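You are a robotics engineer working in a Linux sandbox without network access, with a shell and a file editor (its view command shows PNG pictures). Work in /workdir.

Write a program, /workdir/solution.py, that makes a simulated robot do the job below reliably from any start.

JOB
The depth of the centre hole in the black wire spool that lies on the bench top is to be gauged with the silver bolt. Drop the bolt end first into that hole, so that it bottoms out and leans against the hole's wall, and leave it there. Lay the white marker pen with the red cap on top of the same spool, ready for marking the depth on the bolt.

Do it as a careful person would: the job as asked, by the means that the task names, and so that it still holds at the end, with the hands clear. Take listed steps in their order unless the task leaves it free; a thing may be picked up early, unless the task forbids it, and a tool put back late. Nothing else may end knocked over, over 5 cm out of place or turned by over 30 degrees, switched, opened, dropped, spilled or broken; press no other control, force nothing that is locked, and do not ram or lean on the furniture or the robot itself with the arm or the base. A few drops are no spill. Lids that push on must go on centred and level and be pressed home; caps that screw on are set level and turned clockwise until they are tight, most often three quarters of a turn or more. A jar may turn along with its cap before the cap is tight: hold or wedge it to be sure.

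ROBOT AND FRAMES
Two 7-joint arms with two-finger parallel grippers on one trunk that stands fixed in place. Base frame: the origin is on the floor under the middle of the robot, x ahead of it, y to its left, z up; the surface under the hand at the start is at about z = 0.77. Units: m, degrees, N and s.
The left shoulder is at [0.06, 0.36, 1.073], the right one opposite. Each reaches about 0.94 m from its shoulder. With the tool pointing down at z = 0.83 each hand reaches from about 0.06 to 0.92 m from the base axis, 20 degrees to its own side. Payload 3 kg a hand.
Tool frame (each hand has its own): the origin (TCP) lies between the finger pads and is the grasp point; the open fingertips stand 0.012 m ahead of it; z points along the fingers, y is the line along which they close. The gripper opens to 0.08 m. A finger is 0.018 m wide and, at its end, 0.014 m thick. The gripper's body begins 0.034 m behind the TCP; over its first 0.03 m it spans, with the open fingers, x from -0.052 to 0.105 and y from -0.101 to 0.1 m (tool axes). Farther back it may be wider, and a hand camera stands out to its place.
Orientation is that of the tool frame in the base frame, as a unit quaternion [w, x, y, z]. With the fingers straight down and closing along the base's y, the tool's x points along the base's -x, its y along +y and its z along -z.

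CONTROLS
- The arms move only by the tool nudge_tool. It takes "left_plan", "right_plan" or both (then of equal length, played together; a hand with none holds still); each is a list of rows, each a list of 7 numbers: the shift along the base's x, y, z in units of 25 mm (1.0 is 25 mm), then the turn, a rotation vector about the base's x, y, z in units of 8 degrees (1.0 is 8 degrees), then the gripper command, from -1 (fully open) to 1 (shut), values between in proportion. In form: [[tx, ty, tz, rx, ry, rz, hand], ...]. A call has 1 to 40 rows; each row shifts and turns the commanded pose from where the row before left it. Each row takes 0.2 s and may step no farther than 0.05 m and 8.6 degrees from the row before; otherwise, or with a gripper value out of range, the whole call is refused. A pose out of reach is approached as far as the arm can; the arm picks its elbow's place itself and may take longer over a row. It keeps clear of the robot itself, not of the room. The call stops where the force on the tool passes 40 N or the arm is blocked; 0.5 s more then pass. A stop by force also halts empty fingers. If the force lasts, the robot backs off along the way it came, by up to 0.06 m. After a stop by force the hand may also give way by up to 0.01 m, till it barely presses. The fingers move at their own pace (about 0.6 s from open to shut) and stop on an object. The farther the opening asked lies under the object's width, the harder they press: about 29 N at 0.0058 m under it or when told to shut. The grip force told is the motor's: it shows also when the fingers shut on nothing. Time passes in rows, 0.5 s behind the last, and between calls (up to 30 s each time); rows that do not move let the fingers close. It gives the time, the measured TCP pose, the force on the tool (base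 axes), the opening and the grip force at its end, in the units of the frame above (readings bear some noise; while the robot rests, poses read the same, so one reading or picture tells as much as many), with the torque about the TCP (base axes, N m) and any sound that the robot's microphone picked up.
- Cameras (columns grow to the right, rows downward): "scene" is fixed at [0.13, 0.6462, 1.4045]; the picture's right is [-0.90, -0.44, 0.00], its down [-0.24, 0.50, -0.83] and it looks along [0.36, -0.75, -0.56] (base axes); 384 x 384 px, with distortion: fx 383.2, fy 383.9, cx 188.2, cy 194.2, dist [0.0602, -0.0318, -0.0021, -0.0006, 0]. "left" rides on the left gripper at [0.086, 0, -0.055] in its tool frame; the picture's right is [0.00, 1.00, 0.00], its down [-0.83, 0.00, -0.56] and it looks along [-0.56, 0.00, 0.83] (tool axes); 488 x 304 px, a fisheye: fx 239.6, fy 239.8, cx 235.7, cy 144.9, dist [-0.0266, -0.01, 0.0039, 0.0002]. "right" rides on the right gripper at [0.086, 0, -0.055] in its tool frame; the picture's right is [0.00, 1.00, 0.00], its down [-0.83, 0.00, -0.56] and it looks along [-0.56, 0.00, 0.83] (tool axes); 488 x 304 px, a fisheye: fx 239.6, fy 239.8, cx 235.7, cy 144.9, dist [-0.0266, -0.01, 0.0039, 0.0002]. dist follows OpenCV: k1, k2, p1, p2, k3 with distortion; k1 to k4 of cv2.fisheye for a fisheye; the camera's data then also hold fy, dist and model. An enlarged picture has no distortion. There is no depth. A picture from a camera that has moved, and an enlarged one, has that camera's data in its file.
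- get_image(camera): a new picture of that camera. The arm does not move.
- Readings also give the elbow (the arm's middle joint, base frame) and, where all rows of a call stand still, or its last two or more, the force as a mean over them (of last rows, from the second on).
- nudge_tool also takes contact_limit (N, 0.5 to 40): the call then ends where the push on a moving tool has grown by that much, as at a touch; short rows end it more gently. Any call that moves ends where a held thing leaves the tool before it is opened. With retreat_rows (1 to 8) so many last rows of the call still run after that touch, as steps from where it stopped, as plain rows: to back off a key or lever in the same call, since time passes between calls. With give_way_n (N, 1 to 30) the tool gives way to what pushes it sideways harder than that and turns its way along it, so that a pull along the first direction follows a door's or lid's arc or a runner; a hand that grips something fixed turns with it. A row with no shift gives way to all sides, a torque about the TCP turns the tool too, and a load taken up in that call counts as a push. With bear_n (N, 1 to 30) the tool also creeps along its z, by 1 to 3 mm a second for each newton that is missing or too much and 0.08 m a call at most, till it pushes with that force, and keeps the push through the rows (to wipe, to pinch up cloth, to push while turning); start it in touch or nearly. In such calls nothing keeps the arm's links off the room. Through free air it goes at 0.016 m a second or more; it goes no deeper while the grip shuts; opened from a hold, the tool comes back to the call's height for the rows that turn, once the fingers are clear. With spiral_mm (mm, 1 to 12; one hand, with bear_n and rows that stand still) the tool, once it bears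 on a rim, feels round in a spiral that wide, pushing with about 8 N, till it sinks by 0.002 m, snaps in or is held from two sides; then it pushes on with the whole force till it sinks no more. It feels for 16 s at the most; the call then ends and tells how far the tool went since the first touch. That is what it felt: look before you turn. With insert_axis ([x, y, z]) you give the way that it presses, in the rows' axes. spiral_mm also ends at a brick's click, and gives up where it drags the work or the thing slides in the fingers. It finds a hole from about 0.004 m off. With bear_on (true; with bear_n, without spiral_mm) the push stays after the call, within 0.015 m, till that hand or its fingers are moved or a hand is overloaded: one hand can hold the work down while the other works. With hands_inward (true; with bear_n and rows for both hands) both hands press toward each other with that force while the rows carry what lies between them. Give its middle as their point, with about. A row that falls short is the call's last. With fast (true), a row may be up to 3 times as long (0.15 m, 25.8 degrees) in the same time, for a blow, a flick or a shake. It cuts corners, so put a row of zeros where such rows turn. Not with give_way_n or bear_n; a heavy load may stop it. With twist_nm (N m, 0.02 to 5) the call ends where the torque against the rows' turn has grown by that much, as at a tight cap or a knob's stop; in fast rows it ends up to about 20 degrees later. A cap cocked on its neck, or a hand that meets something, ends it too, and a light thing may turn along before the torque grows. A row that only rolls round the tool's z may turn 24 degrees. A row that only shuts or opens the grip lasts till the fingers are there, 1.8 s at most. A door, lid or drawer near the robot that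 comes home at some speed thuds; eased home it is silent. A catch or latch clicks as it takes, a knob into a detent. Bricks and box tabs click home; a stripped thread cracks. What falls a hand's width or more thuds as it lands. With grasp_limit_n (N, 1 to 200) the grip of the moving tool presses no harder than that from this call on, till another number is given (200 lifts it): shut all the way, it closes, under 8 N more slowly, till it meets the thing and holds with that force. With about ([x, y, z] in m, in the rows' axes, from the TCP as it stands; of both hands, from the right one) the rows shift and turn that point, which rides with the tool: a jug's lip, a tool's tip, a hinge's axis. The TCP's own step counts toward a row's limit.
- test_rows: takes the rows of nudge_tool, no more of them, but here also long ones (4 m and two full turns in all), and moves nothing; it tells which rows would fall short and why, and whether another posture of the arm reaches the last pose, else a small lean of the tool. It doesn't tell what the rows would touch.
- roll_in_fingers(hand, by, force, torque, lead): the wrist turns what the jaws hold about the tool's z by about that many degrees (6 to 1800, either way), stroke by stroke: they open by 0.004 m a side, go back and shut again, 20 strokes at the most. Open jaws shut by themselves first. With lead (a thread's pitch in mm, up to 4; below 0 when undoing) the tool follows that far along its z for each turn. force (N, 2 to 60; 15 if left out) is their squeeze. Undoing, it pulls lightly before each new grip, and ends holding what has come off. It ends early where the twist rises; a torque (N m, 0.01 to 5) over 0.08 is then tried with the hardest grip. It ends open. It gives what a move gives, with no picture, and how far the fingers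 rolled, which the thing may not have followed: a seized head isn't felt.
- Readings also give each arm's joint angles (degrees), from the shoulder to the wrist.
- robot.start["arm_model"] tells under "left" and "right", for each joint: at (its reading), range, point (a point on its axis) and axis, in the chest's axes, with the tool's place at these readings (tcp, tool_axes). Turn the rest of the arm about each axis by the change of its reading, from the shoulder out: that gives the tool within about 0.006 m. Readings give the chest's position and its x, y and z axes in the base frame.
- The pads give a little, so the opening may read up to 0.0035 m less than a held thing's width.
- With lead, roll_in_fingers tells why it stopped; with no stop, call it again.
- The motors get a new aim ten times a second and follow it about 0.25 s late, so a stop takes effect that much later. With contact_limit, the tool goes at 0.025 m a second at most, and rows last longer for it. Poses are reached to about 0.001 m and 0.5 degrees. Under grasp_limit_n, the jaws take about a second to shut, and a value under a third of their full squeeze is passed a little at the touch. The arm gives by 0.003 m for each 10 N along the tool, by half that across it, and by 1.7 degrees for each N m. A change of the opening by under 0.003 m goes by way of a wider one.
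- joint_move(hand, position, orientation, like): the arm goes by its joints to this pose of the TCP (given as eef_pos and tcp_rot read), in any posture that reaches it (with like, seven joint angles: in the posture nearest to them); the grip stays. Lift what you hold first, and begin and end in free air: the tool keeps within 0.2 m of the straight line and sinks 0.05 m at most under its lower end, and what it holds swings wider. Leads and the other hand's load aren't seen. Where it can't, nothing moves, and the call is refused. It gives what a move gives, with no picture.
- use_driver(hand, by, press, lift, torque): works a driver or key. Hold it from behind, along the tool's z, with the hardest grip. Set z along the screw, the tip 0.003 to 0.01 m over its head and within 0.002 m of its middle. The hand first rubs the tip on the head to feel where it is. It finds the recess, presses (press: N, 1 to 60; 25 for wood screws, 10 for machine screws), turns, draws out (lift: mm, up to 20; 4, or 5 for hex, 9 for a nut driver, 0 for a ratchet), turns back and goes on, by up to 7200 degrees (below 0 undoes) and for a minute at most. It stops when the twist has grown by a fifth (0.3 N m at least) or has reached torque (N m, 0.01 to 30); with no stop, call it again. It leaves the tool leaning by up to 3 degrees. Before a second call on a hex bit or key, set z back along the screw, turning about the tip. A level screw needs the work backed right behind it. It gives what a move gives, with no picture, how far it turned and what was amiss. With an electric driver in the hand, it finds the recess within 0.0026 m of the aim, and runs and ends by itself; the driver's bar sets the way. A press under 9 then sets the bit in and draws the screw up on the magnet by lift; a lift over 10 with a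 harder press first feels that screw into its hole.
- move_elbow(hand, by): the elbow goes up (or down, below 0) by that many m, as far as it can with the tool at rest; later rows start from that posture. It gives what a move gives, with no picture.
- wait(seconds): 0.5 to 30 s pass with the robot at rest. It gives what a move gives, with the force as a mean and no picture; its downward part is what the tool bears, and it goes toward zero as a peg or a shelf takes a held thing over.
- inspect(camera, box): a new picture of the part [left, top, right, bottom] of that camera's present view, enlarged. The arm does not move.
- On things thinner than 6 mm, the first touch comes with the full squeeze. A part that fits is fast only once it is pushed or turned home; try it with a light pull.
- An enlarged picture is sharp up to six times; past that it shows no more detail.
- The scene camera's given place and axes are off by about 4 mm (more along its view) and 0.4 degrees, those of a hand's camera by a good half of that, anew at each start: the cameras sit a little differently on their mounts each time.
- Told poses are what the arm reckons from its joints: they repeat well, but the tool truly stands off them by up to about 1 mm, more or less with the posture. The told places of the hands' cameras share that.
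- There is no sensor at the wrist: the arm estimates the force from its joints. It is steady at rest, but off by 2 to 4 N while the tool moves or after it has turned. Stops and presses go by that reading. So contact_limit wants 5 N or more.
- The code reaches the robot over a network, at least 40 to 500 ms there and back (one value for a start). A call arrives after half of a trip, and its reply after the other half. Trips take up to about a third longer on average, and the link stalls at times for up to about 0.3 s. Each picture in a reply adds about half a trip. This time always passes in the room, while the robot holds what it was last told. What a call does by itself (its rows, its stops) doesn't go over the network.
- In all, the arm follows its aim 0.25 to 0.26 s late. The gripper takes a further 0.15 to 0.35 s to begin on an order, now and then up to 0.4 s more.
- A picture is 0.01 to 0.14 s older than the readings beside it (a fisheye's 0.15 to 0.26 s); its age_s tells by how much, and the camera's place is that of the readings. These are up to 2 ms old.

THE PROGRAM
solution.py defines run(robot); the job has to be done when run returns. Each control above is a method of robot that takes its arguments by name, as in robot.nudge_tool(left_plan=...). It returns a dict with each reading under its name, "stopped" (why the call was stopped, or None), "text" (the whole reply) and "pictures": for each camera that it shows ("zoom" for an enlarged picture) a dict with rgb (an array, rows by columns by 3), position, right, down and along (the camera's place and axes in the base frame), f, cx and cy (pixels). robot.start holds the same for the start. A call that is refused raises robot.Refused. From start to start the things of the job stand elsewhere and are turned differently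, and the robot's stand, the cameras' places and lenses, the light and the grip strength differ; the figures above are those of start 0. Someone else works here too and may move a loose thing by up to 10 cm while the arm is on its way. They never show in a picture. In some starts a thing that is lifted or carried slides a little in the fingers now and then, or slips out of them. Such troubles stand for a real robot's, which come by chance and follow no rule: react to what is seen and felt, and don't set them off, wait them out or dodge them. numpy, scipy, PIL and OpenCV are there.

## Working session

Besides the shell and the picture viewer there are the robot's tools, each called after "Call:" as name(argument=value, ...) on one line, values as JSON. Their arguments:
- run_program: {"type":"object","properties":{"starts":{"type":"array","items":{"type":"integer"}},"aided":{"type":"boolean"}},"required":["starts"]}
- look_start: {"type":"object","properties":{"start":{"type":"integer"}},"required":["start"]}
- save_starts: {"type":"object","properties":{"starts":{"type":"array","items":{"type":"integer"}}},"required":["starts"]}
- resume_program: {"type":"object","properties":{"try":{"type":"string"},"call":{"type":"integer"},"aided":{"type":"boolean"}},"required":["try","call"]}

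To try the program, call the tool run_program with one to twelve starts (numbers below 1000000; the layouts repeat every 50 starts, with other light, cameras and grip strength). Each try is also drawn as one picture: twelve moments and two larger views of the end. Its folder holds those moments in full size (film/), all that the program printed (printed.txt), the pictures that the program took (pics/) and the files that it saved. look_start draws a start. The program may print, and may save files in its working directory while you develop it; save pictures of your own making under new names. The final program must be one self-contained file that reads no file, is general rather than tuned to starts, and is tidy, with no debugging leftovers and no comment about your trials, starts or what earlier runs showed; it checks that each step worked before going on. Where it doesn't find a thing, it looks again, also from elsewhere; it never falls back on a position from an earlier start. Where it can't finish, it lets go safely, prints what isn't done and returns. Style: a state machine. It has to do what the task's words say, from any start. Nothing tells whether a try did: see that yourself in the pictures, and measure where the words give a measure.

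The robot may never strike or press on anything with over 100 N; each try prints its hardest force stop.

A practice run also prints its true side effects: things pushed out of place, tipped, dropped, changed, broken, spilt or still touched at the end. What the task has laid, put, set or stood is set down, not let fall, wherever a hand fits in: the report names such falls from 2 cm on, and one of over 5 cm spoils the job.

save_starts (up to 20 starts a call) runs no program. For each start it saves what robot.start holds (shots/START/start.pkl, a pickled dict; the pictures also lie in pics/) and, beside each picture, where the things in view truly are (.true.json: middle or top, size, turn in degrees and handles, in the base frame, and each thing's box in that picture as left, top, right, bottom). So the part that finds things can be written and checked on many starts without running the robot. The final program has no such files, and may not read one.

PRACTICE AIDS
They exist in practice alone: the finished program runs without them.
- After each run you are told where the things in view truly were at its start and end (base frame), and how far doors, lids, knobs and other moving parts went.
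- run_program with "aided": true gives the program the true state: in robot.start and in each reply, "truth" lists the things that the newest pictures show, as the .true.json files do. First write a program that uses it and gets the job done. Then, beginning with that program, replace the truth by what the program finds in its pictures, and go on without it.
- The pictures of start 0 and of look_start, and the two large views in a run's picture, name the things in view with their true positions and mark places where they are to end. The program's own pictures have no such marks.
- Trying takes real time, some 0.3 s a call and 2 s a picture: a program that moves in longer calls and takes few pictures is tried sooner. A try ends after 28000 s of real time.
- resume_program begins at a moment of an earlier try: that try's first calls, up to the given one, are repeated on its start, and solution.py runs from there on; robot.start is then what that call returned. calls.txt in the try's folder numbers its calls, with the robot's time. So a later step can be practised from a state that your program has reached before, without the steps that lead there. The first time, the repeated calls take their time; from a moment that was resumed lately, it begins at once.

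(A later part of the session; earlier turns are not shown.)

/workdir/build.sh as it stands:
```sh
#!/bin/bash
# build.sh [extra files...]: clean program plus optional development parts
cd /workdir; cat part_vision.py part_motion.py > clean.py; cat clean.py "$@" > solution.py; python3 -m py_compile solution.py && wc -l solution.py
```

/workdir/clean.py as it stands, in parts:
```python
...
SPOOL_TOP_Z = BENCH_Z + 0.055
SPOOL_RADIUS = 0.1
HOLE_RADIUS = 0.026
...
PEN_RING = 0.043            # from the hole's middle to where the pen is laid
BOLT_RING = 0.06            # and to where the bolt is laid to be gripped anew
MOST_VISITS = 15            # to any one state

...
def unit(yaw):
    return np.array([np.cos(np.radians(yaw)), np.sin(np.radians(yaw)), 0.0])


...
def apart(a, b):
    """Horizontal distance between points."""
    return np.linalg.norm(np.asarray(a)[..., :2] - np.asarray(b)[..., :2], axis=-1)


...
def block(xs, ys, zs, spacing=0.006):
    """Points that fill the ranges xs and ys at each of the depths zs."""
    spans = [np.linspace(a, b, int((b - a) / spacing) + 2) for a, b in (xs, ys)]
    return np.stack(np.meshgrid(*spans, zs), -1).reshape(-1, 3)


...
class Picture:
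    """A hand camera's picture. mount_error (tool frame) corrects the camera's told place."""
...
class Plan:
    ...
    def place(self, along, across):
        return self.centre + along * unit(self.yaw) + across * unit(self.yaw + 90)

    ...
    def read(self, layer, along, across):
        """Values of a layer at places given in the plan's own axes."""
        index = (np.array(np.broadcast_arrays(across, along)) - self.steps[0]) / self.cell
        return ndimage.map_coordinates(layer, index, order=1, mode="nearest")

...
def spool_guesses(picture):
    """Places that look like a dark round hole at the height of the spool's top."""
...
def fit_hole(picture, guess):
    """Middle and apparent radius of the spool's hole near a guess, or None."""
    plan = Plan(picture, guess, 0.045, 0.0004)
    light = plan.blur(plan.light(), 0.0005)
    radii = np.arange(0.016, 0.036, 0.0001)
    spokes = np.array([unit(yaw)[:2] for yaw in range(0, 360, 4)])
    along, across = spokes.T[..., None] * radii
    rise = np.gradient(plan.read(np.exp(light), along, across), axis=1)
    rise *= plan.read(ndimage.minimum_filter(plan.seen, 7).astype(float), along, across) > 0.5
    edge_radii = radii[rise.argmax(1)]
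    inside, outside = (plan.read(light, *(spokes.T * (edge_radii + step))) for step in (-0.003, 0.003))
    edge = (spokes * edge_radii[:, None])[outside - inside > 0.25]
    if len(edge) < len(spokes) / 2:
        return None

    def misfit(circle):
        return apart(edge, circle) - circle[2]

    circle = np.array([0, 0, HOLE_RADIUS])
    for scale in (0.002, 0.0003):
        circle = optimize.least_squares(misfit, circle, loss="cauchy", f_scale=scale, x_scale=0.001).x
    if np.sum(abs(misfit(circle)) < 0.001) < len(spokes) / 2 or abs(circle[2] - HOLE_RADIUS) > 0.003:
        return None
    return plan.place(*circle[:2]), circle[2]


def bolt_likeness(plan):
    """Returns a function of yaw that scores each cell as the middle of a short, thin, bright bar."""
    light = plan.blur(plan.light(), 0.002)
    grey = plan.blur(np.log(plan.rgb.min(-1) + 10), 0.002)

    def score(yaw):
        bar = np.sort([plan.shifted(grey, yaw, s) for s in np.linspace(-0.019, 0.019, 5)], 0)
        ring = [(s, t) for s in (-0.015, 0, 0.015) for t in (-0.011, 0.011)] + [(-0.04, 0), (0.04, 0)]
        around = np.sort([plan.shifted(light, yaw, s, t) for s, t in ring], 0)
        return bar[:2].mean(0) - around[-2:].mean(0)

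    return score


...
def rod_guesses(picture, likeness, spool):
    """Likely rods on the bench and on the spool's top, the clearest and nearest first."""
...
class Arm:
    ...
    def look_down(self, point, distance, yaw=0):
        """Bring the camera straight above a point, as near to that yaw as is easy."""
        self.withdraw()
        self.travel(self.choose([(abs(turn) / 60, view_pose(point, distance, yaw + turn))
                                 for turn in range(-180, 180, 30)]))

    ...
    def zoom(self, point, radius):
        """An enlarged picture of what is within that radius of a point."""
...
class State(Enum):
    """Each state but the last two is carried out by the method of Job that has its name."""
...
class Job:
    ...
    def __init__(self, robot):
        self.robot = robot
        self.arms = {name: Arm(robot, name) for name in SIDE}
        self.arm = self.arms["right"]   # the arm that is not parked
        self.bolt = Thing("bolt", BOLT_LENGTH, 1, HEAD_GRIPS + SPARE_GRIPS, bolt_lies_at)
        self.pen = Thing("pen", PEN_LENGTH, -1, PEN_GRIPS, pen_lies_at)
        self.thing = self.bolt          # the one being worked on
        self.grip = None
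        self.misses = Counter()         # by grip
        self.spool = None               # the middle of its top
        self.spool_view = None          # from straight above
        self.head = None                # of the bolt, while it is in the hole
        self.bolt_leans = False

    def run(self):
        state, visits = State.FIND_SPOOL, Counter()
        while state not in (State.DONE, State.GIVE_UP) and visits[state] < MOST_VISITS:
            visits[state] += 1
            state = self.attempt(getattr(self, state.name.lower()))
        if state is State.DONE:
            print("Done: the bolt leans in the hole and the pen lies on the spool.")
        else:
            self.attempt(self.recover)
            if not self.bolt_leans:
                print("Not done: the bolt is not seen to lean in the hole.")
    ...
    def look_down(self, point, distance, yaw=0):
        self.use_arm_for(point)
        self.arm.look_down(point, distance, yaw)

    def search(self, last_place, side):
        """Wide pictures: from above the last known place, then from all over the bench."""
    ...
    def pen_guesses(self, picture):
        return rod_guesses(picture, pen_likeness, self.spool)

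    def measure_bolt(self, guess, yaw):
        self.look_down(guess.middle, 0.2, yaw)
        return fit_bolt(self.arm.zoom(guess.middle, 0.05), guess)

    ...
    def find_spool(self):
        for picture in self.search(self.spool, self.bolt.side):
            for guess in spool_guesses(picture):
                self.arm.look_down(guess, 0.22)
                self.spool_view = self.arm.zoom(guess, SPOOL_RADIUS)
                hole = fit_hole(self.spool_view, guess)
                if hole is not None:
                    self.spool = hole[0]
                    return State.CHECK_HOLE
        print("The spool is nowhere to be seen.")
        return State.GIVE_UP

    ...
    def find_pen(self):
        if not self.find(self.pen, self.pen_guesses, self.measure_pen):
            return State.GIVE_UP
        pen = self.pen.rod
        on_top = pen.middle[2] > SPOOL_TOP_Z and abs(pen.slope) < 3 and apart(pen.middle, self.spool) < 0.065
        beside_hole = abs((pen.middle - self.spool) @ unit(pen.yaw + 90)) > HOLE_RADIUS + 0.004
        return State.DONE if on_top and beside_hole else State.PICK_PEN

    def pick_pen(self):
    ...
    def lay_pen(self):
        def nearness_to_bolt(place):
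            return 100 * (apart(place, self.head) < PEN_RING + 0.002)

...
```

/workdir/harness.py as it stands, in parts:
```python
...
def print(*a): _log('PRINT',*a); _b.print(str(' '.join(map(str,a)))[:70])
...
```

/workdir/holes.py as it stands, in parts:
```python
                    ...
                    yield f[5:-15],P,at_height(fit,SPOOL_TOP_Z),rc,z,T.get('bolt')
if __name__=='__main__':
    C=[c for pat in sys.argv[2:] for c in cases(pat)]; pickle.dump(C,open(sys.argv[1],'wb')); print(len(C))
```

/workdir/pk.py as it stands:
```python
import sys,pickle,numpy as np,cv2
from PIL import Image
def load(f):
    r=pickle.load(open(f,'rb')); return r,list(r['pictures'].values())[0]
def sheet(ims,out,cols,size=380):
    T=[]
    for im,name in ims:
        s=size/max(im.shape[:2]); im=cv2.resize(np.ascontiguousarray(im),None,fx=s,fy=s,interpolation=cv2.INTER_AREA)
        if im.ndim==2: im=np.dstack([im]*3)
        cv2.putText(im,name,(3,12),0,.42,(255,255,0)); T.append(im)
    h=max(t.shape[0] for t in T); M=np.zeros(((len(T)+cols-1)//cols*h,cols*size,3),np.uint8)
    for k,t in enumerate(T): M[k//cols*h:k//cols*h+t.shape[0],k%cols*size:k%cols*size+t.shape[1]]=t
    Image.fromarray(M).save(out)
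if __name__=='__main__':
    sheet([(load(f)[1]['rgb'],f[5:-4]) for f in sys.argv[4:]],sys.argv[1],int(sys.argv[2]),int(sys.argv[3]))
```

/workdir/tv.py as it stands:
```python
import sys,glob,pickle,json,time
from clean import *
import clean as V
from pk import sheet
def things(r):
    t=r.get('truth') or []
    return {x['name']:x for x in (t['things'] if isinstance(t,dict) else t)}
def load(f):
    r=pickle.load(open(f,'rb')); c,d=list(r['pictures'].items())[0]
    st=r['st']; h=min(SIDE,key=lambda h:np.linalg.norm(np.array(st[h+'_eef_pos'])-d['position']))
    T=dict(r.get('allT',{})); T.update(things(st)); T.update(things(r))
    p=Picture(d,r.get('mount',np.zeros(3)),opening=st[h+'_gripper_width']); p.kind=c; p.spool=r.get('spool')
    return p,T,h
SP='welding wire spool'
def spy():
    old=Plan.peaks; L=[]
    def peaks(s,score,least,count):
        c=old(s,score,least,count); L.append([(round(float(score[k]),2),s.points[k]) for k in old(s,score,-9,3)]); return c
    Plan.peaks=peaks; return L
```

Call:
run_program(starts=[122,223,325,426,527,630,732,833,934,1035,1136,1237])

```text
start 122: the program ran to its end; ended at 192 s after 94 calls; force stops 0; side effects: none; picture: runs/014_start122/film.png
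truly, at the start (base frame, m): bolt middle [0.519, 0.286, 0.779], turned 131.0 degrees; welding wire spool middle [0.58, -0.05, 0.797], turned -90.0 degrees; marker pen middle [0.553, -0.235, 0.779], turned -78.0 degrees; abrasive sponge middle [0.715, -0.32, 0.786]; torch trigger middle [0.807, -0.233, 0.788], slid to -0.0 (shut 0.0, open 0.005); welding torch middle [0.811, -0.201, 0.788], turned -145.0 degrees; gas nozzle middle [0.8, -0.038, 0.788], turned -145.0 degrees; aluminium test plate middle [0.78, 0.175, 0.773], turned -92.0 degrees; pliers middle [0.722, 0.409, 0.778], turned -94.0 degrees
truly, at the end (base frame, m): bolt middle [0.587, -0.054, 0.799], turned 130.0 degrees; welding wire spool middle [0.58, -0.05, 0.797], turned -90.0 degrees; marker pen middle [0.536, -0.06, 0.834], turned -75.0 degrees
truly, parts that move: torch trigger slides from 0 (shut) to 5 (open) mm: -0 at the start, -0 to -0 on the way, -0 at the end; front push clamp lever turns from 0 (shut) to 72 (open) degrees: -0 at the start, -0 to -0 on the way, -0 at the end; front push clamp link turns from 0 (shut) to 36 (open) degrees: -0 at the start, -0 to -0 on the way, -0 at the end; arc switch turns from 0 (shut) to 60 (open) degrees: 0 at the start, 0 to 0 on the way, 0 at the end
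Done: the bolt leans in the hole and the pen lies on the spool.

start 223: the program ran to its end; ended at 320 s after 164 calls; force stops 0; side effects: none; picture: runs/014_start223/film.png
truly, at the start (base frame, m): bolt middle [0.518, 0.352, 0.779], turned 161.0 degrees; welding wire spool middle [0.58, 0.0, 0.797], turned -90.0 degrees; marker pen middle [0.593, -0.241, 0.779], turned 92.0 degrees; abrasive sponge middle [0.715, -0.27, 0.786]; torch trigger middle [0.807, -0.183, 0.788], slid to -0.0 (shut 0.0, open 0.005); welding torch middle [0.811, -0.151, 0.788], turned -145.0 degrees; gas nozzle middle [0.8, 0.012, 0.788], turned -145.0 degrees; pliers middle [0.722, 0.46, 0.778], turned -94.0 degrees; aluminium test plate middle [0.78, 0.225, 0.773], turned -92.0 degrees
truly, at the end (base frame, m): bolt middle [0.579, -0.004, 0.799], turned 61.0 degrees; welding wire spool middle [0.58, 0.0, 0.797], turned -90.0 degrees; marker pen middle [0.624, -0.002, 0.834], turned 90.0 degrees
truly, parts that move: torch trigger slides from 0 (shut) to 5 (open) mm: -0 at the start, -0 to -0 on the way, -0 at the end; front push clamp lever turns from 0 (shut) to 72 (open) degrees: -0 at the start, -0 to -0 on the way, -0 at the end; front push clamp link turns from 0 (shut) to 36 (open) degrees: -0 at the start, -0 to -0 on the way, -0 at the end; arc switch turns from 0 (shut) to 60 (open) degrees: 0 at the start, 0 to 0 on the way, 0 at the end; work lamp switch turns from 0 (shut) to 60 (open) degrees: 60 at the start, 60 to 60 on the way, 60 at the end
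drop_bolt: the held thing slipped out
drop_bolt: the held thing slipped out
Done: the bolt leans in the hole and the pen lies on the spool.

start 325: the program ran to its end; ended at 305 s after 156 calls; force stops 0; side effects: none; picture: runs/014_start325/film.png
truly, at the start (base frame, m): bolt middle [0.627, 0.245, 0.779], turned -112.0 degrees; welding wire spool middle [0.445, -0.066, 0.797], turned 179.0 degrees; marker pen middle [0.398, -0.28, 0.779], turned -91.0 degrees; abrasive sponge middle [0.665, -0.32, 0.786]; aluminium test plate middle [0.73, 0.175, 0.773], turned -92.0 degrees; torch trigger middle [0.757, -0.233, 0.788], slid to -0.0 (shut 0.0, open 0.005); front push clamp lever middle [0.977, 0.043, 0.969], turned to -0.0 degrees (shut 0.0, open 72.0); welding torch middle [0.761, -0.201, 0.788], turned -145.0 degrees; front push clamp link middle [0.989, 0.043, 0.938], turned to -0.0 degrees (shut 0.0, open 36.0); gas nozzle middle [0.75, -0.038, 0.788], turned -145.0 degrees; rusty steel flat bar middle [0.85, 0.265, 0.772], turned -90.0 degrees; wire brush middle [0.775, 0.4, 0.79], turned -86.0 degrees; pliers middle [0.672, 0.409, 0.778], turned -94.0 degrees
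truly, at the end (base frame, m): bolt middle [0.448, -0.072, 0.799], turned 134.0 degrees; welding wire spool middle [0.445, -0.066, 0.797], turned 179.0 degrees; marker pen middle [0.401, -0.065, 0.834], turned -90.0 degrees; pliers middle [0.672, 0.409, 0.778], turned -94.0 degrees; abrasive sponge middle [0.665, -0.32, 0.786]
truly, parts that move: torch trigger slides from 0 (shut) to 5 (open) mm: -0 at the start, -0 to -0 on the way, -0 at the end; front push clamp lever turns from 0 (shut) to 72 (open) degrees: -0 at the start, -0 to -0 on the way, -0 at the end; front push clamp link turns from 0 (shut) to 36 (open) degrees: -0 at the start, -0 to -0 on the way, -0 at the end; arc switch turns from 0 (shut) to 60 (open) degrees: 0 at the start, 0 to 0 on the way, 0 at the end; work lamp switch turns from 0 (shut) to 60 (open) degrees: 60 at the start, 60 to 60 on the way, 60 at the end
The bolt has moved.
drop_bolt: the held thing slipped out
drop_bolt: the held thing slipped out
Done: the bolt leans in the hole and the pen lies on the spool.

start 426: the program ran to its end; ended at 224 s after 94 calls; force stops 0; side effects: none; picture: runs/014_start426/film.png
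truly, at the start (base frame, m): bolt middle [0.58, 0.159, 0.779], turned -87.0 degrees; welding wire spool middle [0.462, -0.044, 0.797], turned 9.0 degrees; marker pen middle [0.441, -0.268, 0.779], turned 20.0 degrees; abrasive sponge middle [0.665, -0.27, 0.786]; torch trigger middle [0.757, -0.183, 0.788], slid to -0.0 (shut 0.0, open 0.005); aluminium test plate middle [0.73, 0.225, 0.773], turned -92.0 degrees; gas nozzle middle [0.75, 0.012, 0.788], turned -145.0 degrees; welding torch middle [0.761, -0.151, 0.788], turned -145.0 degrees
truly, at the end (base frame, m): bolt middle [0.46, -0.048, 0.799], turned 55.0 degrees; welding wire spool middle [0.462, -0.044, 0.797], turned 9.0 degrees; marker pen middle [0.499, -0.066, 0.834], turned 60.0 degrees; pliers middle [0.672, 0.46, 0.778], turned -94.0 degrees
truly, parts that move: torch trigger slides from 0 (shut) to 5 (open) mm: -0 at the start, -0 to -0 on the way, -0 at the end; front push clamp lever turns from 0 (shut) to 72 (open) degrees: -0 at the start, -0 to -0 on the way, -0 at the end
Done: the bolt leans in the hole and the pen lies on the spool.

start 527: the program ran to its end; ended at 210 s after 95 calls; force stops 0; side effects: none; picture: runs/014_start527/film.png
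truly, at the start (base frame, m): bolt middle [0.507, 0.215, 0.779], turned 155.0 degrees; welding wire spool middle [0.48, 0.0, 0.797], turned -90.0 degrees; marker pen middle [0.369, -0.232, 0.779], turned -109.0 degrees; aluminium test plate middle [0.68, 0.225, 0.773], turned -92.0 degrees; abrasive sponge middle [0.615, -0.27, 0.786]; torch trigger middle [0.707, -0.183, 0.788], slid to -0.0 (shut 0.0, open 0.005); wire brush middle [0.725, 0.45, 0.79], turned -86.0 degrees; welding torch middle [0.711, -0.151, 0.788], turned -145.0 degrees; pliers middle [0.622, 0.46, 0.778], turned -94.0 degrees; gas nozzle middle [0.7, 0.012, 0.788], turned -145.0 degrees; rusty steel flat bar middle [0.8, 0.315, 0.772], turned -90.0 degrees; front push clamp lever middle [0.927, 0.093, 0.969], turned to -0.0 degrees (shut 0.0, open 72.0); front push clamp link middle [0.939, 0.093, 0.938], turned to -0.0 degrees (shut 0.0, open 36.0)
truly, at the end (base frame, m): bolt middle [0.472, 0.002, 0.799], turned 21.0 degrees; welding wire spool middle [0.48, 0.0, 0.797], turned -90.0 degrees; marker pen middle [0.52, -0.009, 0.834], turned -105.0 degrees; pliers middle [0.622, 0.46, 0.778], turned -94.0 degrees; abrasive sponge middle [0.615, -0.27, 0.786]; arc switch middle [0.688, 0.635, 0.832], turned to 0.0 degrees (shut 0.0, open 60.0)
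truly, parts that move: torch trigger slides from 0 (shut) to 5 (open) mm: -0 at the start, -0 to -0 on the way, -0 at the end; front push clamp lever turns from 0 (shut) to 72 (open) degrees: -0 at the start, -0 to -0 on the way, -0 at the end; front push clamp link turns from 0 (shut) to 36 (open) degrees: -0 at the start, -0 to -0 on the way, -0 at the end; arc switch turns from 0 (shut) to 60 (open) degrees: 0 at the start, 0 to 0 on the way, 0 at the end
Done: the bolt leans in the hole and the pen lies on the spool.

start 630: the program ran to its end; ended at 321 s after 146 calls; force stops 0; side effects: none; picture: runs/014_start630/film.png
truly, at the start (base frame, m): bolt middle [0.508, 0.369, 0.779], turned -96.0 degrees; welding wire spool middle [0.53, -0.05, 0.797], turned -90.0 degrees; marker pen middle [0.449, -0.299, 0.779], turned 44.0 degrees; aluminium test plate middle [0.73, 0.175, 0.773], turned -92.0 degrees; pliers middle [0.672, 0.409, 0.778], turned -94.0 degrees; wire brush middle [0.775, 0.4, 0.79], turned -86.0 degrees; abrasive sponge middle [0.665, -0.32, 0.786]; rusty steel flat bar middle [0.85, 0.265, 0.772], turned -90.0 degrees; torch trigger middle [0.757, -0.233, 0.788], slid to -0.0 (shut 0.0, open 0.005); welding torch middle [0.761, -0.201, 0.788], turned -145.0 degrees; arc switch middle [0.738, 0.585, 0.832], turned to 0.0 degrees (shut 0.0, open 60.0); gas nozzle middle [0.75, -0.038, 0.788], turned -145.0 degrees
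truly, at the end (base frame, m): bolt middle [0.524, -0.053, 0.799], turned 15.0 degrees; welding wire spool middle [0.53, -0.05, 0.797], turned -90.0 degrees; marker pen middle [0.561, -0.082, 0.834], turned 45.0 degrees; pliers middle [0.672, 0.409, 0.778], turned -94.0 degrees; abrasive sponge middle [0.665, -0.32, 0.786]
truly, parts that move: torch trigger slides from 0 (shut) to 5 (open) mm: -0 at the start, -0 to -0 on the way, -0 at the end; arc switch turns from 0 (shut) to 60 (open) degrees: 0 at the start, 0 to 0 on the way, 0 at the end; front push clamp link turns from 0 (shut) to 36 (open) degrees: -0 at the start, -0 to -0 on the way, -0 at the end; work lamp switch turns from 0 (shut) to 60 (open) degrees: 60 at the start, 60 to 60 on the way, 60 at the end
drop_bolt: the held thing slipped out
drop_bolt: the held thing slipped out
Done: the bolt leans in the hole and the pen lies on the spool.

start 732: the program ran to its end; ended at 263 s after 123 calls; force stops 0; side effects: none; picture: runs/014_start732/film.png
truly, at the start (base frame, m): bolt middle [0.513, 0.352, 0.779], turned -88.0 degrees; welding wire spool middle [0.462, 0.109, 0.797], turned 173.0 degrees; marker pen middle [0.524, -0.239, 0.779], turned -72.0 degrees; abrasive sponge middle [0.665, -0.27, 0.786]; torch trigger middle [0.757, -0.183, 0.788], slid to -0.0 (shut 0.0, open 0.005); welding torch middle [0.761, -0.151, 0.788], turned -145.0 degrees; pliers middle [0.672, 0.459, 0.778], turned -94.0 degrees; aluminium test plate middle [0.73, 0.225, 0.773], turned -92.0 degrees; wire brush middle [0.775, 0.45, 0.79], turned -86.0 degrees; gas nozzle middle [0.75, 0.012, 0.788], turned -145.0 degrees
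truly, at the end (base frame, m): bolt middle [0.461, 0.104, 0.799], turned 73.0 degrees; welding wire spool middle [0.462, 0.109, 0.797], turned 173.0 degrees; marker pen middle [0.501, 0.122, 0.834], turned -75.0 degrees; pliers middle [0.672, 0.459, 0.778], turned -94.0 degrees
truly, parts that move: torch trigger slides from 0 (shut) to 5 (open) mm: -0 at the start, -0 to -0 on the way, -0 at the end; arc switch turns from 0 (shut) to 60 (open) degrees: 0 at the start, 0 to 0 on the way, 0 at the end; work lamp switch turns from 0 (shut) to 60 (open) degrees: 60 at the start, 60 to 60 on the way, 60 at the end
lay_pen: the held thing slipped out
Done: the bolt leans in the hole and the pen lies on the spool.

start 833: the program ran to its end; ended at 556 s after 254 calls; force stops 0; side effects: none; picture: runs/014_start833/film.png
truly, at the start (base frame, m): bolt middle [0.427, 0.328, 0.779], turned 14.0 degrees; welding wire spool middle [0.47, -0.001, 0.797], turned 90.0 degrees; marker pen middle [0.472, -0.242, 0.779], turned -140.0 degrees; pliers middle [0.672, 0.459, 0.778], turned -94.0 degrees; abrasive sponge middle [0.665, -0.27, 0.786]; aluminium test plate middle [0.73, 0.225, 0.773], turned -92.0 degrees; wire brush middle [0.775, 0.45, 0.79], turned -86.0 degrees; torch trigger middle [0.757, -0.183, 0.788], slid to -0.0 (shut 0.0, open 0.005); welding torch middle [0.761, -0.151, 0.788], turned -145.0 degrees; rusty steel flat bar middle [0.85, 0.315, 0.772], turned -90.0 degrees; gas nozzle middle [0.75, 0.012, 0.788], turned -145.0 degrees; arc switch middle [0.738, 0.635, 0.832], turned to 0.0 degrees (shut 0.0, open 60.0)
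truly, at the end (base frame, m): bolt middle [0.464, -0.002, 0.799], turned 32.0 degrees; welding wire spool middle [0.47, -0.001, 0.797], turned 90.0 degrees; marker pen middle [0.501, -0.031, 0.834], turned -135.0 degrees; pliers middle [0.672, 0.459, 0.778], turned -94.0 degrees
truly, parts that move: torch trigger slides from 0 (shut) to 5 (open) mm: -0 at the start, -0 to -0 on the way, -0 at the end; arc switch turns from 0 (shut) to 60 (open) degrees: 0 at the start, 0 to 0 on the way, 0 at the end; front push clamp lever turns from 0 (shut) to 72 (open) degrees: -0 at the start, -0 to -0 on the way, -0 at the end
check_hole: the spool's hole is not where it was
check_hole: the spool's hole is not where it was
check_hole: the spool's hole is not where it was
check_hole: the spool's hole is not where it was
check_hole: the spool's hole is not where it was
check_hole: the spool's hole is not where it was
check_hole: the spool's hole is not where it was
check_hole: the spool's hole is not where it was
check_hole: the spool's hole is not where it was
check_hole: the spool's hole is not where it was
check_hole: the spool's hole is not where it was
check_hole: the spool's hole is not where it was
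Not done: the pen is not seen to lie on the spool.

start 934: the program ran to its end; ended at 299 s after 140 calls; force stops 0; side effects: none; picture: runs/014_start934/film.png
truly, at the start (base frame, m): bolt middle [0.391, 0.283, 0.779], turned 150.0 degrees; welding wire spool middle [0.45, 0.007, 0.797], turned 83.0 degrees; marker pen middle [0.487, -0.225, 0.779], turned 69.0 degrees; aluminium test plate middle [0.73, 0.225, 0.773], turned -92.0 degrees; abrasive sponge middle [0.665, -0.27, 0.786]; torch trigger middle [0.757, -0.183, 0.788], slid to -0.0 (shut 0.0, open 0.005); welding torch middle [0.761, -0.151, 0.788], turned -145.0 degrees; pliers middle [0.672, 0.459, 0.778], turned -94.0 degrees; wire brush middle [0.775, 0.45, 0.79], turned -86.0 degrees; gas nozzle middle [0.75, 0.012, 0.788], turned -145.0 degrees; rusty steel flat bar middle [0.85, 0.315, 0.772], turned -90.0 degrees; front push clamp lever middle [0.977, 0.093, 0.969], turned to -0.0 degrees (shut 0.0, open 72.0)
truly, at the end (base frame, m): bolt middle [0.458, 0.01, 0.799], turned 175.0 degrees; welding wire spool middle [0.45, 0.007, 0.797], turned 83.0 degrees; marker pen middle [0.409, 0.017, 0.834], turned 75.0 degrees; pliers middle [0.672, 0.459, 0.778], turned -94.0 degrees
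truly, parts that move: torch trigger slides from 0 (shut) to 5 (open) mm: -0 at the start, -0 to -0 on the way, -0 at the end; front push clamp lever turns from 0 (shut) to 72 (open) degrees: -0 at the start, -0 to -0 on the way, -0 at the end
The bolt has moved.
Done: the bolt leans in the hole and the pen lies on the spool.

start 1035: the program ran to its end; ended at 541 s after 264 calls; force stops 0; side effects: none; picture: runs/014_start1035/film.png
truly, at the start (base frame, m): bolt middle [0.64, 0.261, 0.779], turned -122.0 degrees; welding wire spool middle [0.53, -0.05, 0.797], turned -90.0 degrees; marker pen middle [0.481, -0.263, 0.779], turned -125.0 degrees; aluminium test plate middle [0.73, 0.175, 0.773], turned -92.0 degrees; abrasive sponge middle [0.665, -0.32, 0.786]; pliers middle [0.672, 0.409, 0.778], turned -94.0 degrees; torch trigger middle [0.757, -0.233, 0.788], slid to -0.0 (shut 0.0, open 0.005); wire brush middle [0.775, 0.4, 0.79], turned -86.0 degrees; welding torch middle [0.761, -0.201, 0.788], turned -145.0 degrees; gas nozzle middle [0.75, -0.038, 0.788], turned -145.0 degrees
truly, at the end (base frame, m): bolt middle [0.524, -0.054, 0.799], turned 14.0 degrees; welding wire spool middle [0.53, -0.05, 0.797], turned -90.0 degrees; marker pen middle [0.567, -0.071, 0.834], turned -120.0 degrees; pliers middle [0.672, 0.409, 0.778], turned -94.0 degrees; abrasive sponge middle [0.665, -0.32, 0.786]
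truly, parts that move: torch trigger slides from 0 (shut) to 5 (open) mm: -0 at the start, -0 to -0 on the way, -0 at the end; front push clamp lever turns from 0 (shut) to 72 (open) degrees: -0 at the start, -0 to -0 on the way, -0 at the end; front push clamp link turns from 0 (shut) to 36 (open) degrees: -0 at the start, -0 to -0 on the way, -0 at the end; arc switch turns from 0 (shut) to 60 (open) degrees: 0 at the start, 0 to 0 on the way, 0 at the end; work lamp switch turns from 0 (shut) to 60 (open) degrees: 60 at the start, 60 to 60 on the way, 60 at the end
drop_bolt: the held thing slipped out
drop_bolt: the held thing slipped out
free_bolt: the held thing slipped out
free_bolt: the held thing slipped out
Done: the bolt leans in the hole and the pen lies on the spool.

start 1136: the program ran to its end; ended at 193 s after 94 calls; force stops 0; side effects: none; picture: runs/014_start1136/film.png
truly, at the start (base frame, m): bolt middle [0.659, 0.22, 0.779], turned -82.0 degrees; welding wire spool middle [0.58, 0.0, 0.797], turned -90.0 degrees; marker pen middle [0.546, -0.244, 0.779], turned -91.0 degrees; aluminium test plate middle [0.78, 0.225, 0.773], turned -92.0 degrees; abrasive sponge middle [0.715, -0.27, 0.786]; gas nozzle middle [0.8, 0.012, 0.788], turned -145.0 degrees; pliers middle [0.722, 0.46, 0.778], turned -94.0 degrees; wire brush middle [0.825, 0.45, 0.79], turned -86.0 degrees; rusty steel flat bar middle [0.9, 0.315, 0.772], turned -90.0 degrees
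truly, at the end (base frame, m): bolt middle [0.577, -0.006, 0.799], turned 60.0 degrees; welding wire spool middle [0.58, 0.0, 0.797], turned -90.0 degrees; marker pen middle [0.623, 0.001, 0.834], turned -90.0 degrees
truly, parts that move: torch trigger slides from 0 (shut) to 5 (open) mm: -0 at the start, -0 to -0 on the way, -0 at the end; front push clamp lever turns from 0 (shut) to 72 (open) degrees: -0 at the start, -0 to -0 on the way, -0 at the end; front push clamp link turns from 0 (shut) to 36 (open) degrees: -0 at the start, -0 to -0 on the way, -0 at the end; arc switch turns from 0 (shut) to 60 (open) degrees: 0 at the start, 0 to 0 on the way, 0 at the end
Done: the bolt leans in the hole and the pen lies on the spool.

start 1237: the program ran to its end; ended at 200 s after 94 calls; force stops 0; side effects: none; picture: runs/014_start1237/film.png
truly, at the start (base frame, m): bolt middle [0.536, 0.257, 0.779], turned -74.0 degrees; welding wire spool middle [0.409, 0.024, 0.797], turned 177.0 degrees; marker pen middle [0.368, -0.198, 0.779], turned 70.0 degrees; aluminium test plate middle [0.68, 0.225, 0.773], turned -92.0 degrees; wire brush middle [0.725, 0.45, 0.79], turned -86.0 degrees; pliers middle [0.622, 0.459, 0.778], turned -94.0 degrees; abrasive sponge middle [0.615, -0.27, 0.786]; rusty steel flat bar middle [0.8, 0.315, 0.772], turned -90.0 degrees; torch trigger middle [0.707, -0.183, 0.788], slid to -0.0 (shut 0.0, open 0.005); welding torch middle [0.711, -0.151, 0.788], turned -145.0 degrees; front push clamp lever middle [0.927, 0.093, 0.969], turned to -0.0 degrees (shut 0.0, open 72.0); front push clamp link middle [0.939, 0.093, 0.938], turned to -0.0 degrees (shut 0.0, open 36.0); arc switch middle [0.688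, 0.635, 0.832], turned to 0.0 degrees (shut 0.0, open 60.0); gas nozzle middle [0.7, 0.012, 0.788], turned -145.0 degrees
truly, at the end (base frame, m): bolt middle [0.406, 0.02, 0.799], turned 56.0 degrees; welding wire spool middle [0.409, 0.024, 0.797], turned 177.0 degrees; marker pen middle [0.451, 0.011, 0.834], turned 75.0 degrees; pliers middle [0.622, 0.459, 0.778], turned -94.0 degrees; abrasive sponge middle [0.615, -0.27, 0.786]; arc switch middle [0.688, 0.635, 0.832], turned to 0.0 degrees (shut 0.0, open 60.0)
truly, parts that move: torch trigger slides from 0 (shut) to 5 (open) mm: -0 at the start, -0 to -0 on the way, -0 at the end; front push clamp lever turns from 0 (shut) to 72 (open) degrees: -0 at the start, -0 to -0 on the way, -0 at the end; front push clamp link turns from 0 (shut) to 36 (open) degrees: -0 at the start, -0 to -0 on the way, -0 at the end; arc switch turns from 0 (shut) to 60 (open) degrees: 0 at the start, 0 to 0 on the way, 0 at the end
Done: the bolt leans in the hole and the pen lies on the spool.
```

```bash
cd /workdir && ls runs/014_start833/pics | grep png | sed -n 14,40p | tr '\n' ' '; python3 - <<'E'
import glob,json,numpy as np
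from PIL import Image
from pk import sheet
F=sorted(glob.glob('runs/014_start833/pics/*.png'))
sheet([(np.array(Image.open(f).convert('RGB')),f[-14:]) for f in F[-4:]],'o.png',4,330)
print(open(F[-1].replace('.png','.json')).read())
E
```

```text
050_zoom.png 053_zoom.png 056_zoom.png 059_zoom.png 064_right.png 067_zoom.png 069_zoom.png 072_zoom.png 076_zoom.png 079_zoom.png 083_right.png 089_right.png 097_right.png 101_zoom.png 103_zoom.png 105_zoom.png 110_right.png 114_zoom.png 116_zoom.png 118_zoom.png 123_right.png 126_zoom.png 129_zoom.png 131_zoom.png 136_right.png 139_zoom.png 141_zoom.png {"position": [0.562, 0.0288, 0.9296], "right": [0.7038, -0.7104, -0.0057], "down": [-0.5853, -0.5845, 0.5619], "along": [-0.4025, -0.3922, -0.8271], "f": 239.6, "cx": 235.7, "cy": 144.9, "fy": 239.8, "dist": [-0.0266, -0.01, 0.0039, 0.0002], "model": "fisheye", "age_s": 0.201}
```

View /workdir/o.png

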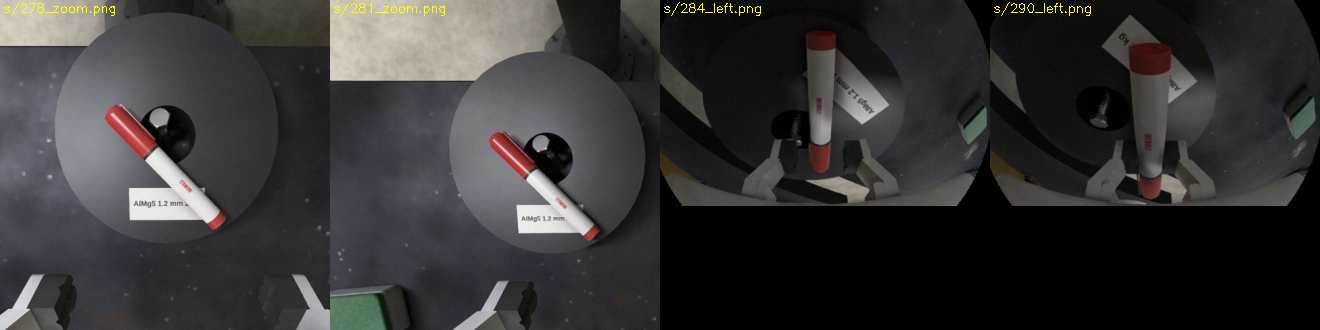

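```bash
cd /workdir && python3 - <<'E'
import glob,json,numpy as np
from PIL import Image
from pk import sheet
F=[f for f in sorted(glob.glob('runs/014_start833/pics/*.png')) if 83<=int(f.split('/')[-1][:3])<=118]
sheet([(np.array(Image.open(f).convert('RGB')),f[-14:]) for f in F[:6]+F[-2:]],'o.png',4,360)
E
sed -n 68,88p runs/014_start833/calls.txt | cut -c1-200
```

```text
68 163.8 s get_image
69 165.9 s nudge_tool
70 173.6 s nudge_tool
71 175.9 s nudge_tool
72 177.6 s nudge_tool
73 178.0 s test_rows
74 181.0 s nudge_tool
75 181.4 s get_image
76 182.2 s test_rows
77 184.4 s nudge_tool
78 184.8 s inspect
79 188.1 s nudge_tool
80 188.5 s inspect
81 193.8 s nudge_tool
82 194.2 s inspect
83 196.7 s nudge_tool
84 197.1 s test_rows
85 202.0 s nudge_tool
86 202.4 s get_image
87 203.1 s test_rows
88 205.4 s nudge_tool
```

View /workdir/o.png

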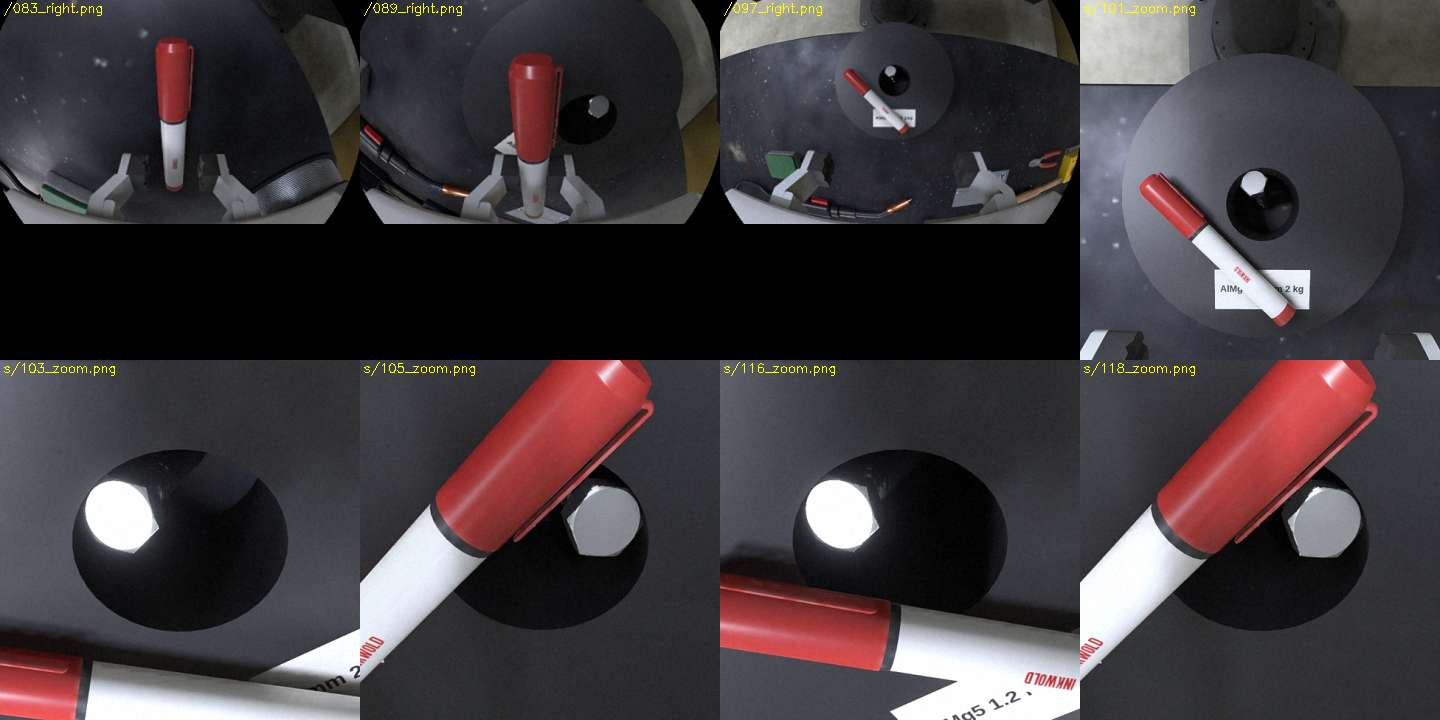

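```bash
cd /workdir && for f in $(grep -l "slipped out" runs/*/log.txt); do echo == $f; grep -B4 "slipped out" $f | grep " mv " | sed -e 's/F \[.*\] \[[-0-9, ]*\]//' -e 's/mark.*//' | cut -c1-190; done 2>&1 | head -60; python3 - <<'E'
import glob,json,numpy as np
for f in ['103','105']:
    d=json.load(open(f'/workdir/runs/014_start833/pics/{f}_zoom.json')); print(d)
E
```

```text
== runs/009_start21/log.txt
  mv 84.1 l 3  [0.5166, 0.2118, 0.8419] w 0.0178   | bolt[0.488, 0.213, 0.834]y179.0t0 
  mv 88.7 l 20  [0.4759, 0.2009, 0.9146] w 0.0   | bolt[0.515, 0.194, 0.833]y-144.0t60 
  mv 136.0 l 3  [0.5359, 0.2071, 0.8414] w 0.0182   | bolt[0.515, 0.194, 0.833]y-145.0t59 
  mv 138.0 l 37  [0.5322, 0.2068, 0.908] w 0.0  stopped in row 7 (left hand): the held thing left the tool; the commanded pose is now the  | bolt[0.516, 0.202, 0.834]y-146.0t0 
== runs/009_start29/log.txt
  mv 47.5 l 3  [0.7394, 0.1577, 0.7834] w 0.0563   | bolt[0.739, 0.158, 0.779]y-39.0t0 
  mv 50.1 l 12  [0.6463, 0.1182, 0.8753] w 0.0  stopped in row 9 (left hand): the held thing left the tool; the commanded pose is now the  | bolt[0.741, 0.157, 0.779]y-35.0t0 
  mv 94.2 l 3  [0.7415, 0.1568, 0.7831] w 0.0563   | bolt[0.741, 0.157, 0.779]y-35.0t1 
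  mv 97.1 l 12  [0.6162, 0.1046, 0.8753] w 0.0  stopped in row 11 (left hand): the held thing left the tool; the commanded pose is now the | bolt[0.716, 0.135, 0.779]y-30.0t0 
  mv 140.5 l 3  [0.716, 0.1343, 0.783] w 0.0563   | bolt[0.716, 0.135, 0.779]y-30.0t0 
  mv 142.7 l 11  [0.6735, 0.1213, 0.8756] w 0.0  stopped in row 7 (left hand): the held thing left the tool; the commanded pose is now the  | bolt[0.714, 0.123, 0.777]y-26.0t60 
== runs/009_start31/log.txt
  mv 53.0 l 3  [0.7044, 0.1099, 0.7859] w 0.0181   | bolt[0.695, 0.087, 0.779]y-113.0t1 
  mv 55.5 l 34  [0.6988, 0.1069, 0.9091] w 0.0  stopped in row 8 (left hand): the held thing left the tool; the commanded pose is now the  | bolt[0.679, 0.102, 0.776]y-103.0t120 
  mv 109.5 l 3  [0.6852, 0.1276, 0.7854] w 0.0181   | bolt[0.679, 0.102, 0.776]y-103.0t120 
  mv 112.7 l 32  [0.6603, 0.1107, 0.908] w 0.0  stopped in row 11 (left hand): the held thing left the tool; the commanded pose is now the | bolt[0.664, 0.104, 0.778]y45.0t60 
  mv 158.8 l 3  [0.6667, 0.1046, 0.7841] w 0.0084   | bolt[0.664, 0.104, 0.778]y45.0t60 
  mv 161.5 l 18  [0.6473, 0.0881, 0.8747] w 0.0  stopped in row 8 (left hand): the held thing left the tool; the commanded pose is now the  | bolt[0.621, 0.088, 0.776]y-168.0t120 
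== runs/009_start49/log.txt
  mv 146.3 r 3  [0.3748, -0.2467, 0.7858] w 0.016   | bolt[0.416, -0.046, 0.795]y41.0t42 
  mv 148.4 r 13  [0.4105, -0.1667, 0.8742] w 0.0  stopped in row 8 (right hand): the held thing left the tool; the commanded pose is now the | bolt[0.416, -0.046, 0.795]y41.0t42 
== runs/010_start11/log.txt
  mv 64.0 l 3  [0.3889, 0.2415, 0.7849] w 0.0183   | bolt[0.387, 0.218, 0.779]y-95.0t0 
  mv 66.5 l 31  [0.3979, 0.2082, 0.8839] w 0.0  stopped in row 10 (left hand): the held thing left the tool; the commanded pose is now the | bolt[0.391, 0.279, 0.776]y94.0t119 
  mv 112.2 l 3  [0.3934, 0.2522, 0.786] w 0.0183   | bolt[0.391, 0.279, 0.776]y95.0t120 
  mv 115.1 l 18  [0.4071, 0.1507, 0.9135] w 0.0  stopped in row 11 (left hand): the held thing left the tool; the commanded pose is now the | bolt[0.402, 0.248, 0.776]y68.0t119 
  mv 162.2 l 3  [0.3919, 0.2228, 0.7855] w 0.0183   | bolt[0.402, 0.248, 0.776]y69.0t120 
  mv 165.2 l 19  [0.4092, 0.1232, 0.9197] w 0.0  stopped in row 12 (left hand): the held thing left the tool; the commanded pose is now the | bolt[0.403, 0.193, 0.776]y40.0t119 
== runs/011_start9/log.txt
  mv 136.8 l 3  [0.5659, 0.2424, 0.7858] w 0.0182   | bolt[0.589, 0.243, 0.779]y1.0t0 
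  mv 139.1 l 19  [0.5407, 0.1991, 0.8842] w 0.0  stopped in row 8 (left hand): the held thing left the tool; the commanded pose is now the  | bolt[0.615, 0.291, 0.778]y-45.0t60 
== runs/012_start18/log.txt
  mv 64.6 l 3  [0.4424, 0.1843, 0.7858] w 0.0184   | bolt[0.467, 0.192, 0.779]y18.0t1 
  mv 67.0 l 19  [0.4599, 0.1398, 0.8867] w 0.0  stopped in row 8 (left hand): the held thing left the tool; the commanded pose is now the  | bolt[0.445, 0.174, 0.777]y30.0t60 
{'position': [0.3977, 0.0482, 0.9578], 'right': [0.561, 0.8279, 0.0029], 'down': [0.6128, -0.4177, 0.6709], 'along': [0.5566, -0.3746, -0.7416], 'f': 896.1, 'cx': 242.5, 'cy': 388.4, 'age_s': 0.17}
{'position': [0.4631, -0.0884, 0.9581], 'right': [-0.9972, 0.0736, -0.0056], 'down': [0.0509, 0.7404, 0.6703], 'along': [0.0536, 0.6681, -0.742], 'f': 887.8, 'cx': 244.8, 'cy': 387.4, 'age_s': 0.188}
```

```bash
cd /workdir && cp clean.py clean_v1.py && python3 - <<'E'
s=open('part_vision.py').read()
a=s.index('''    if len(edge) < len(spokes) / 2:'''); b=s.index('def bolt_likeness')
s=s[:a]+'''    enough = 0.38 * len(spokes)         # the pen and the bolt's head may hide the rest
    if len(edge) < enough:
        return None

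    def misfit(circle):
        return apart(edge, circle) - circle[2]

    def support(circle):
        return np.sum(abs(misfit(circle)) < 0.001)

    circle = max(block((-0.01, 0.01), (-0.01, 0.01), (HOLE_RADIUS,), 0.001), key=support)
    circle = optimize.least_squares(misfit, circle, loss="cauchy", f_scale=0.0003, x_scale=0.001).x
    if support(circle) < enough or abs(circle[2] - HOLE_RADIUS) > 0.003:
        return None
    return plan.place(*circle[:2]), circle[2]


'''+s[b:]
s=s.replace('MOST_VISITS = 15 ','MOST_VISITS = 20 ')
open('part_vision.py','w').write(s)

s=open('part_motion.py').read()
s=s.replace('''        for picture in self.search(self.spool, self.bolt.side):
            for guess in spool_guesses(picture):
                self.arm.look_down(guess, 0.22)
                self.spool_view = self.arm.zoom(guess, SPOOL_RADIUS)
                hole = fit_hole(self.spool_view, guess)
                if hole is not None:
                    self.spool = hole[0]
                    return State.CHECK_HOLE
''','''        self.bolt_leans = False
        last_seen = [] if self.spool is None else [self.spool]
        for picture in self.search(self.spool, self.bolt.side):
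            for guess in spool_guesses(picture) + last_seen:
                self.arm.look_down(guess, 0.22)
                self.spool_view = self.arm.zoom(guess, SPOOL_RADIUS)
                hole = fit_hole(self.spool_view, guess)
                if hole is not None:
                    self.spool = hole[0]
                    hidden = any(map(self.covers_hole, self.pen_guesses(self.spool_view)))
                    return State.FIND_PEN if hidden else State.CHECK_HOLE
''')
s=s.replace('''        beside_hole = abs((pen.middle - self.spool) @ unit(pen.yaw + 90)) > HOLE_RADIUS + 0.004
        return State.DONE if on_top and beside_hole else State.PICK_PEN
''','''        if not on_top or self.covers_hole(pen):
            return State.PICK_PEN
        return State.DONE if self.bolt_leans else State.CHECK_HOLE
''')
s=s.replace('''    def measure_bolt(self, guess, yaw):''','''    def covers_hole(self, pen):
        aside = abs((pen.middle - self.spool) @ unit(pen.yaw + 90))
        return pen.middle[2] > SPOOL_TOP_Z and aside < HOLE_RADIUS + 0.006

    def measure_bolt(self, guess, yaw):''')
s=s.replace('''return 100 * (apart(place, self.head) < PEN_RING + 0.002)''','''return 100 * (self.head is not None and apart(place, self.head) < PEN_RING + 0.002)''')
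open('part_motion.py','w').write(s)
E
./build.sh; cat > t18.py <<'E'
from tv import *
import clean_v1 as O
from PIL import Image
def pic(f):
    d=json.load(open(f.replace('.png','.json'))); d['rgb']=np.array(Image.open(f).convert('RGB')); d['position']=np.array(d['position']); return Picture(d)
if __name__=='__main__':
  S=np.array([.470,-.001,.825])
  for f in sorted(glob.glob('runs/014_start833/pics/*.png')):
    n=int(f.split('/')[-1][:3])
    if not (89<=n<=131 or n>255): continue
    p=pic(f); t=time.time(); h=fit_hole(p,S); t=time.time()-t; o=O.fit_hole(p,S)
    x=''
    if p.eye[2]>1: x=[(round(abs((r.middle-S)@unit(r.yaw+90)),3),r.middle[2].round(3)) for r in rod_guesses(p,pen_likeness,S)]
    if 'zoom' not in f: x=(x,[g.round(3) for g in spool_guesses(p)])
    print(f[-13:],*[None if q is None else (np.r_[(q[0]-S)[:2],q[1]]*1e3).round(1) for q in(h,o)],round(t,2),str(x).replace('np.float64',''))
E
python3 t18.py
```

```text
1002 solution.py
089_right.png [ 1.3 -0.5 25.6] [ 1.3 -0.5 25.6] 0.03 ('', [array([ 0.471, -0.002,  0.825])])
097_right.png [ 0.2  0.5 25.6] [ 0.2  0.5 25.6] 0.03 ([((0.044), (0.834))], [array([ 0.468, -0.002,  0.825])])
/101_zoom.png [ 0.7  0.6 25.8] [ 0.7  0.6 25.8] 0.02 [((0.043), (0.834))]
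/103_zoom.png [ 1.8 -0.3 25.8] [ 1.8 -0.3 25.8] 0.02 
/105_zoom.png [ 0.1  1.  25.8] None 0.02 
110_right.png [ 0.1  0.5 25.6] [ 0.1  0.5 25.6] 0.02 ([((0.019), (0.834)), ((0.126), (0.779))], [array([ 0.466, -0.001,  0.825])])
/114_zoom.png [ 0.9  0.4 25.8] [ 0.9  0.4 25.8] 0.02 [((0.019), (0.834))]
/116_zoom.png [ 1.5 -0.3 25.8] [ 1.5 -0.3 25.8] 0.02 
/118_zoom.png [ 0.3  0.8 25.7] None 0.02 
123_right.png [ 0.4  0.3 25.5] [ 0.4  0.3 25.5] 0.02 ([((0.02), (0.834))], [array([0.466, 0.   , 0.825])])
/126_zoom.png [ 1.2  0.5 25.8] [ 1.2  0.5 25.8] 0.02 [((0.02), (0.834))]
/129_zoom.png [ 1.8 -0.2 25.8] [ 1.8 -0.2 25.8] 0.02 
/131_zoom.png [ 0.2  1.2 25.8] None 0.02 
/257_zoom.png [ 0.8 -1.  25.3] [ 0.8 -1.  25.3] 0.02 
/262_left.png [-1.5 -0.2 25.2] [-1.5 -0.2 25.2] 0.02 ([((0.019), (0.834)), ((0.056), (0.779))], [array([0.464, 0.   , 0.825])])
/265_zoom.png [-0.7  0.7 25.5] [-0.7  0.7 25.5] 0.02 [((0.017), (0.834))]
/267_zoom.png [-0.7 -0.2 25.3] [-0.7 -0.2 25.3] 0.02 
/269_zoom.png [ 1.1  0.4 25.4] [ 1.1  0.4 25.4] 0.02 
/271_zoom.png [ 0.7 -1.  25.3] [ 0.7 -1.  25.3] 0.02 
/275_left.png [-1.1 -0.1 25.3] None 0.02 ([((0.019), (0.834)), ((0.063), (0.779))], [])
/278_zoom.png [-0.2  0.6 25.5] [-0.2  0.6 25.5] 0.02 [((0.018), (0.834))]
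/281_zoom.png [-0.6  1.6 25.5] [-0.6  1.6 25.5] 0.02 [((0.016), (0.834))]
/284_left.png [ 3.1  1.3 24.6] None 0.03 ('', [array([ 0.378, -0.072,  0.825])])
/290_left.png [ 3.2 -0.1 24.9] [ 3.2 -0.1 24.9] 0.03 ('', [array([ 0.474, -0.001,  0.825])])
```

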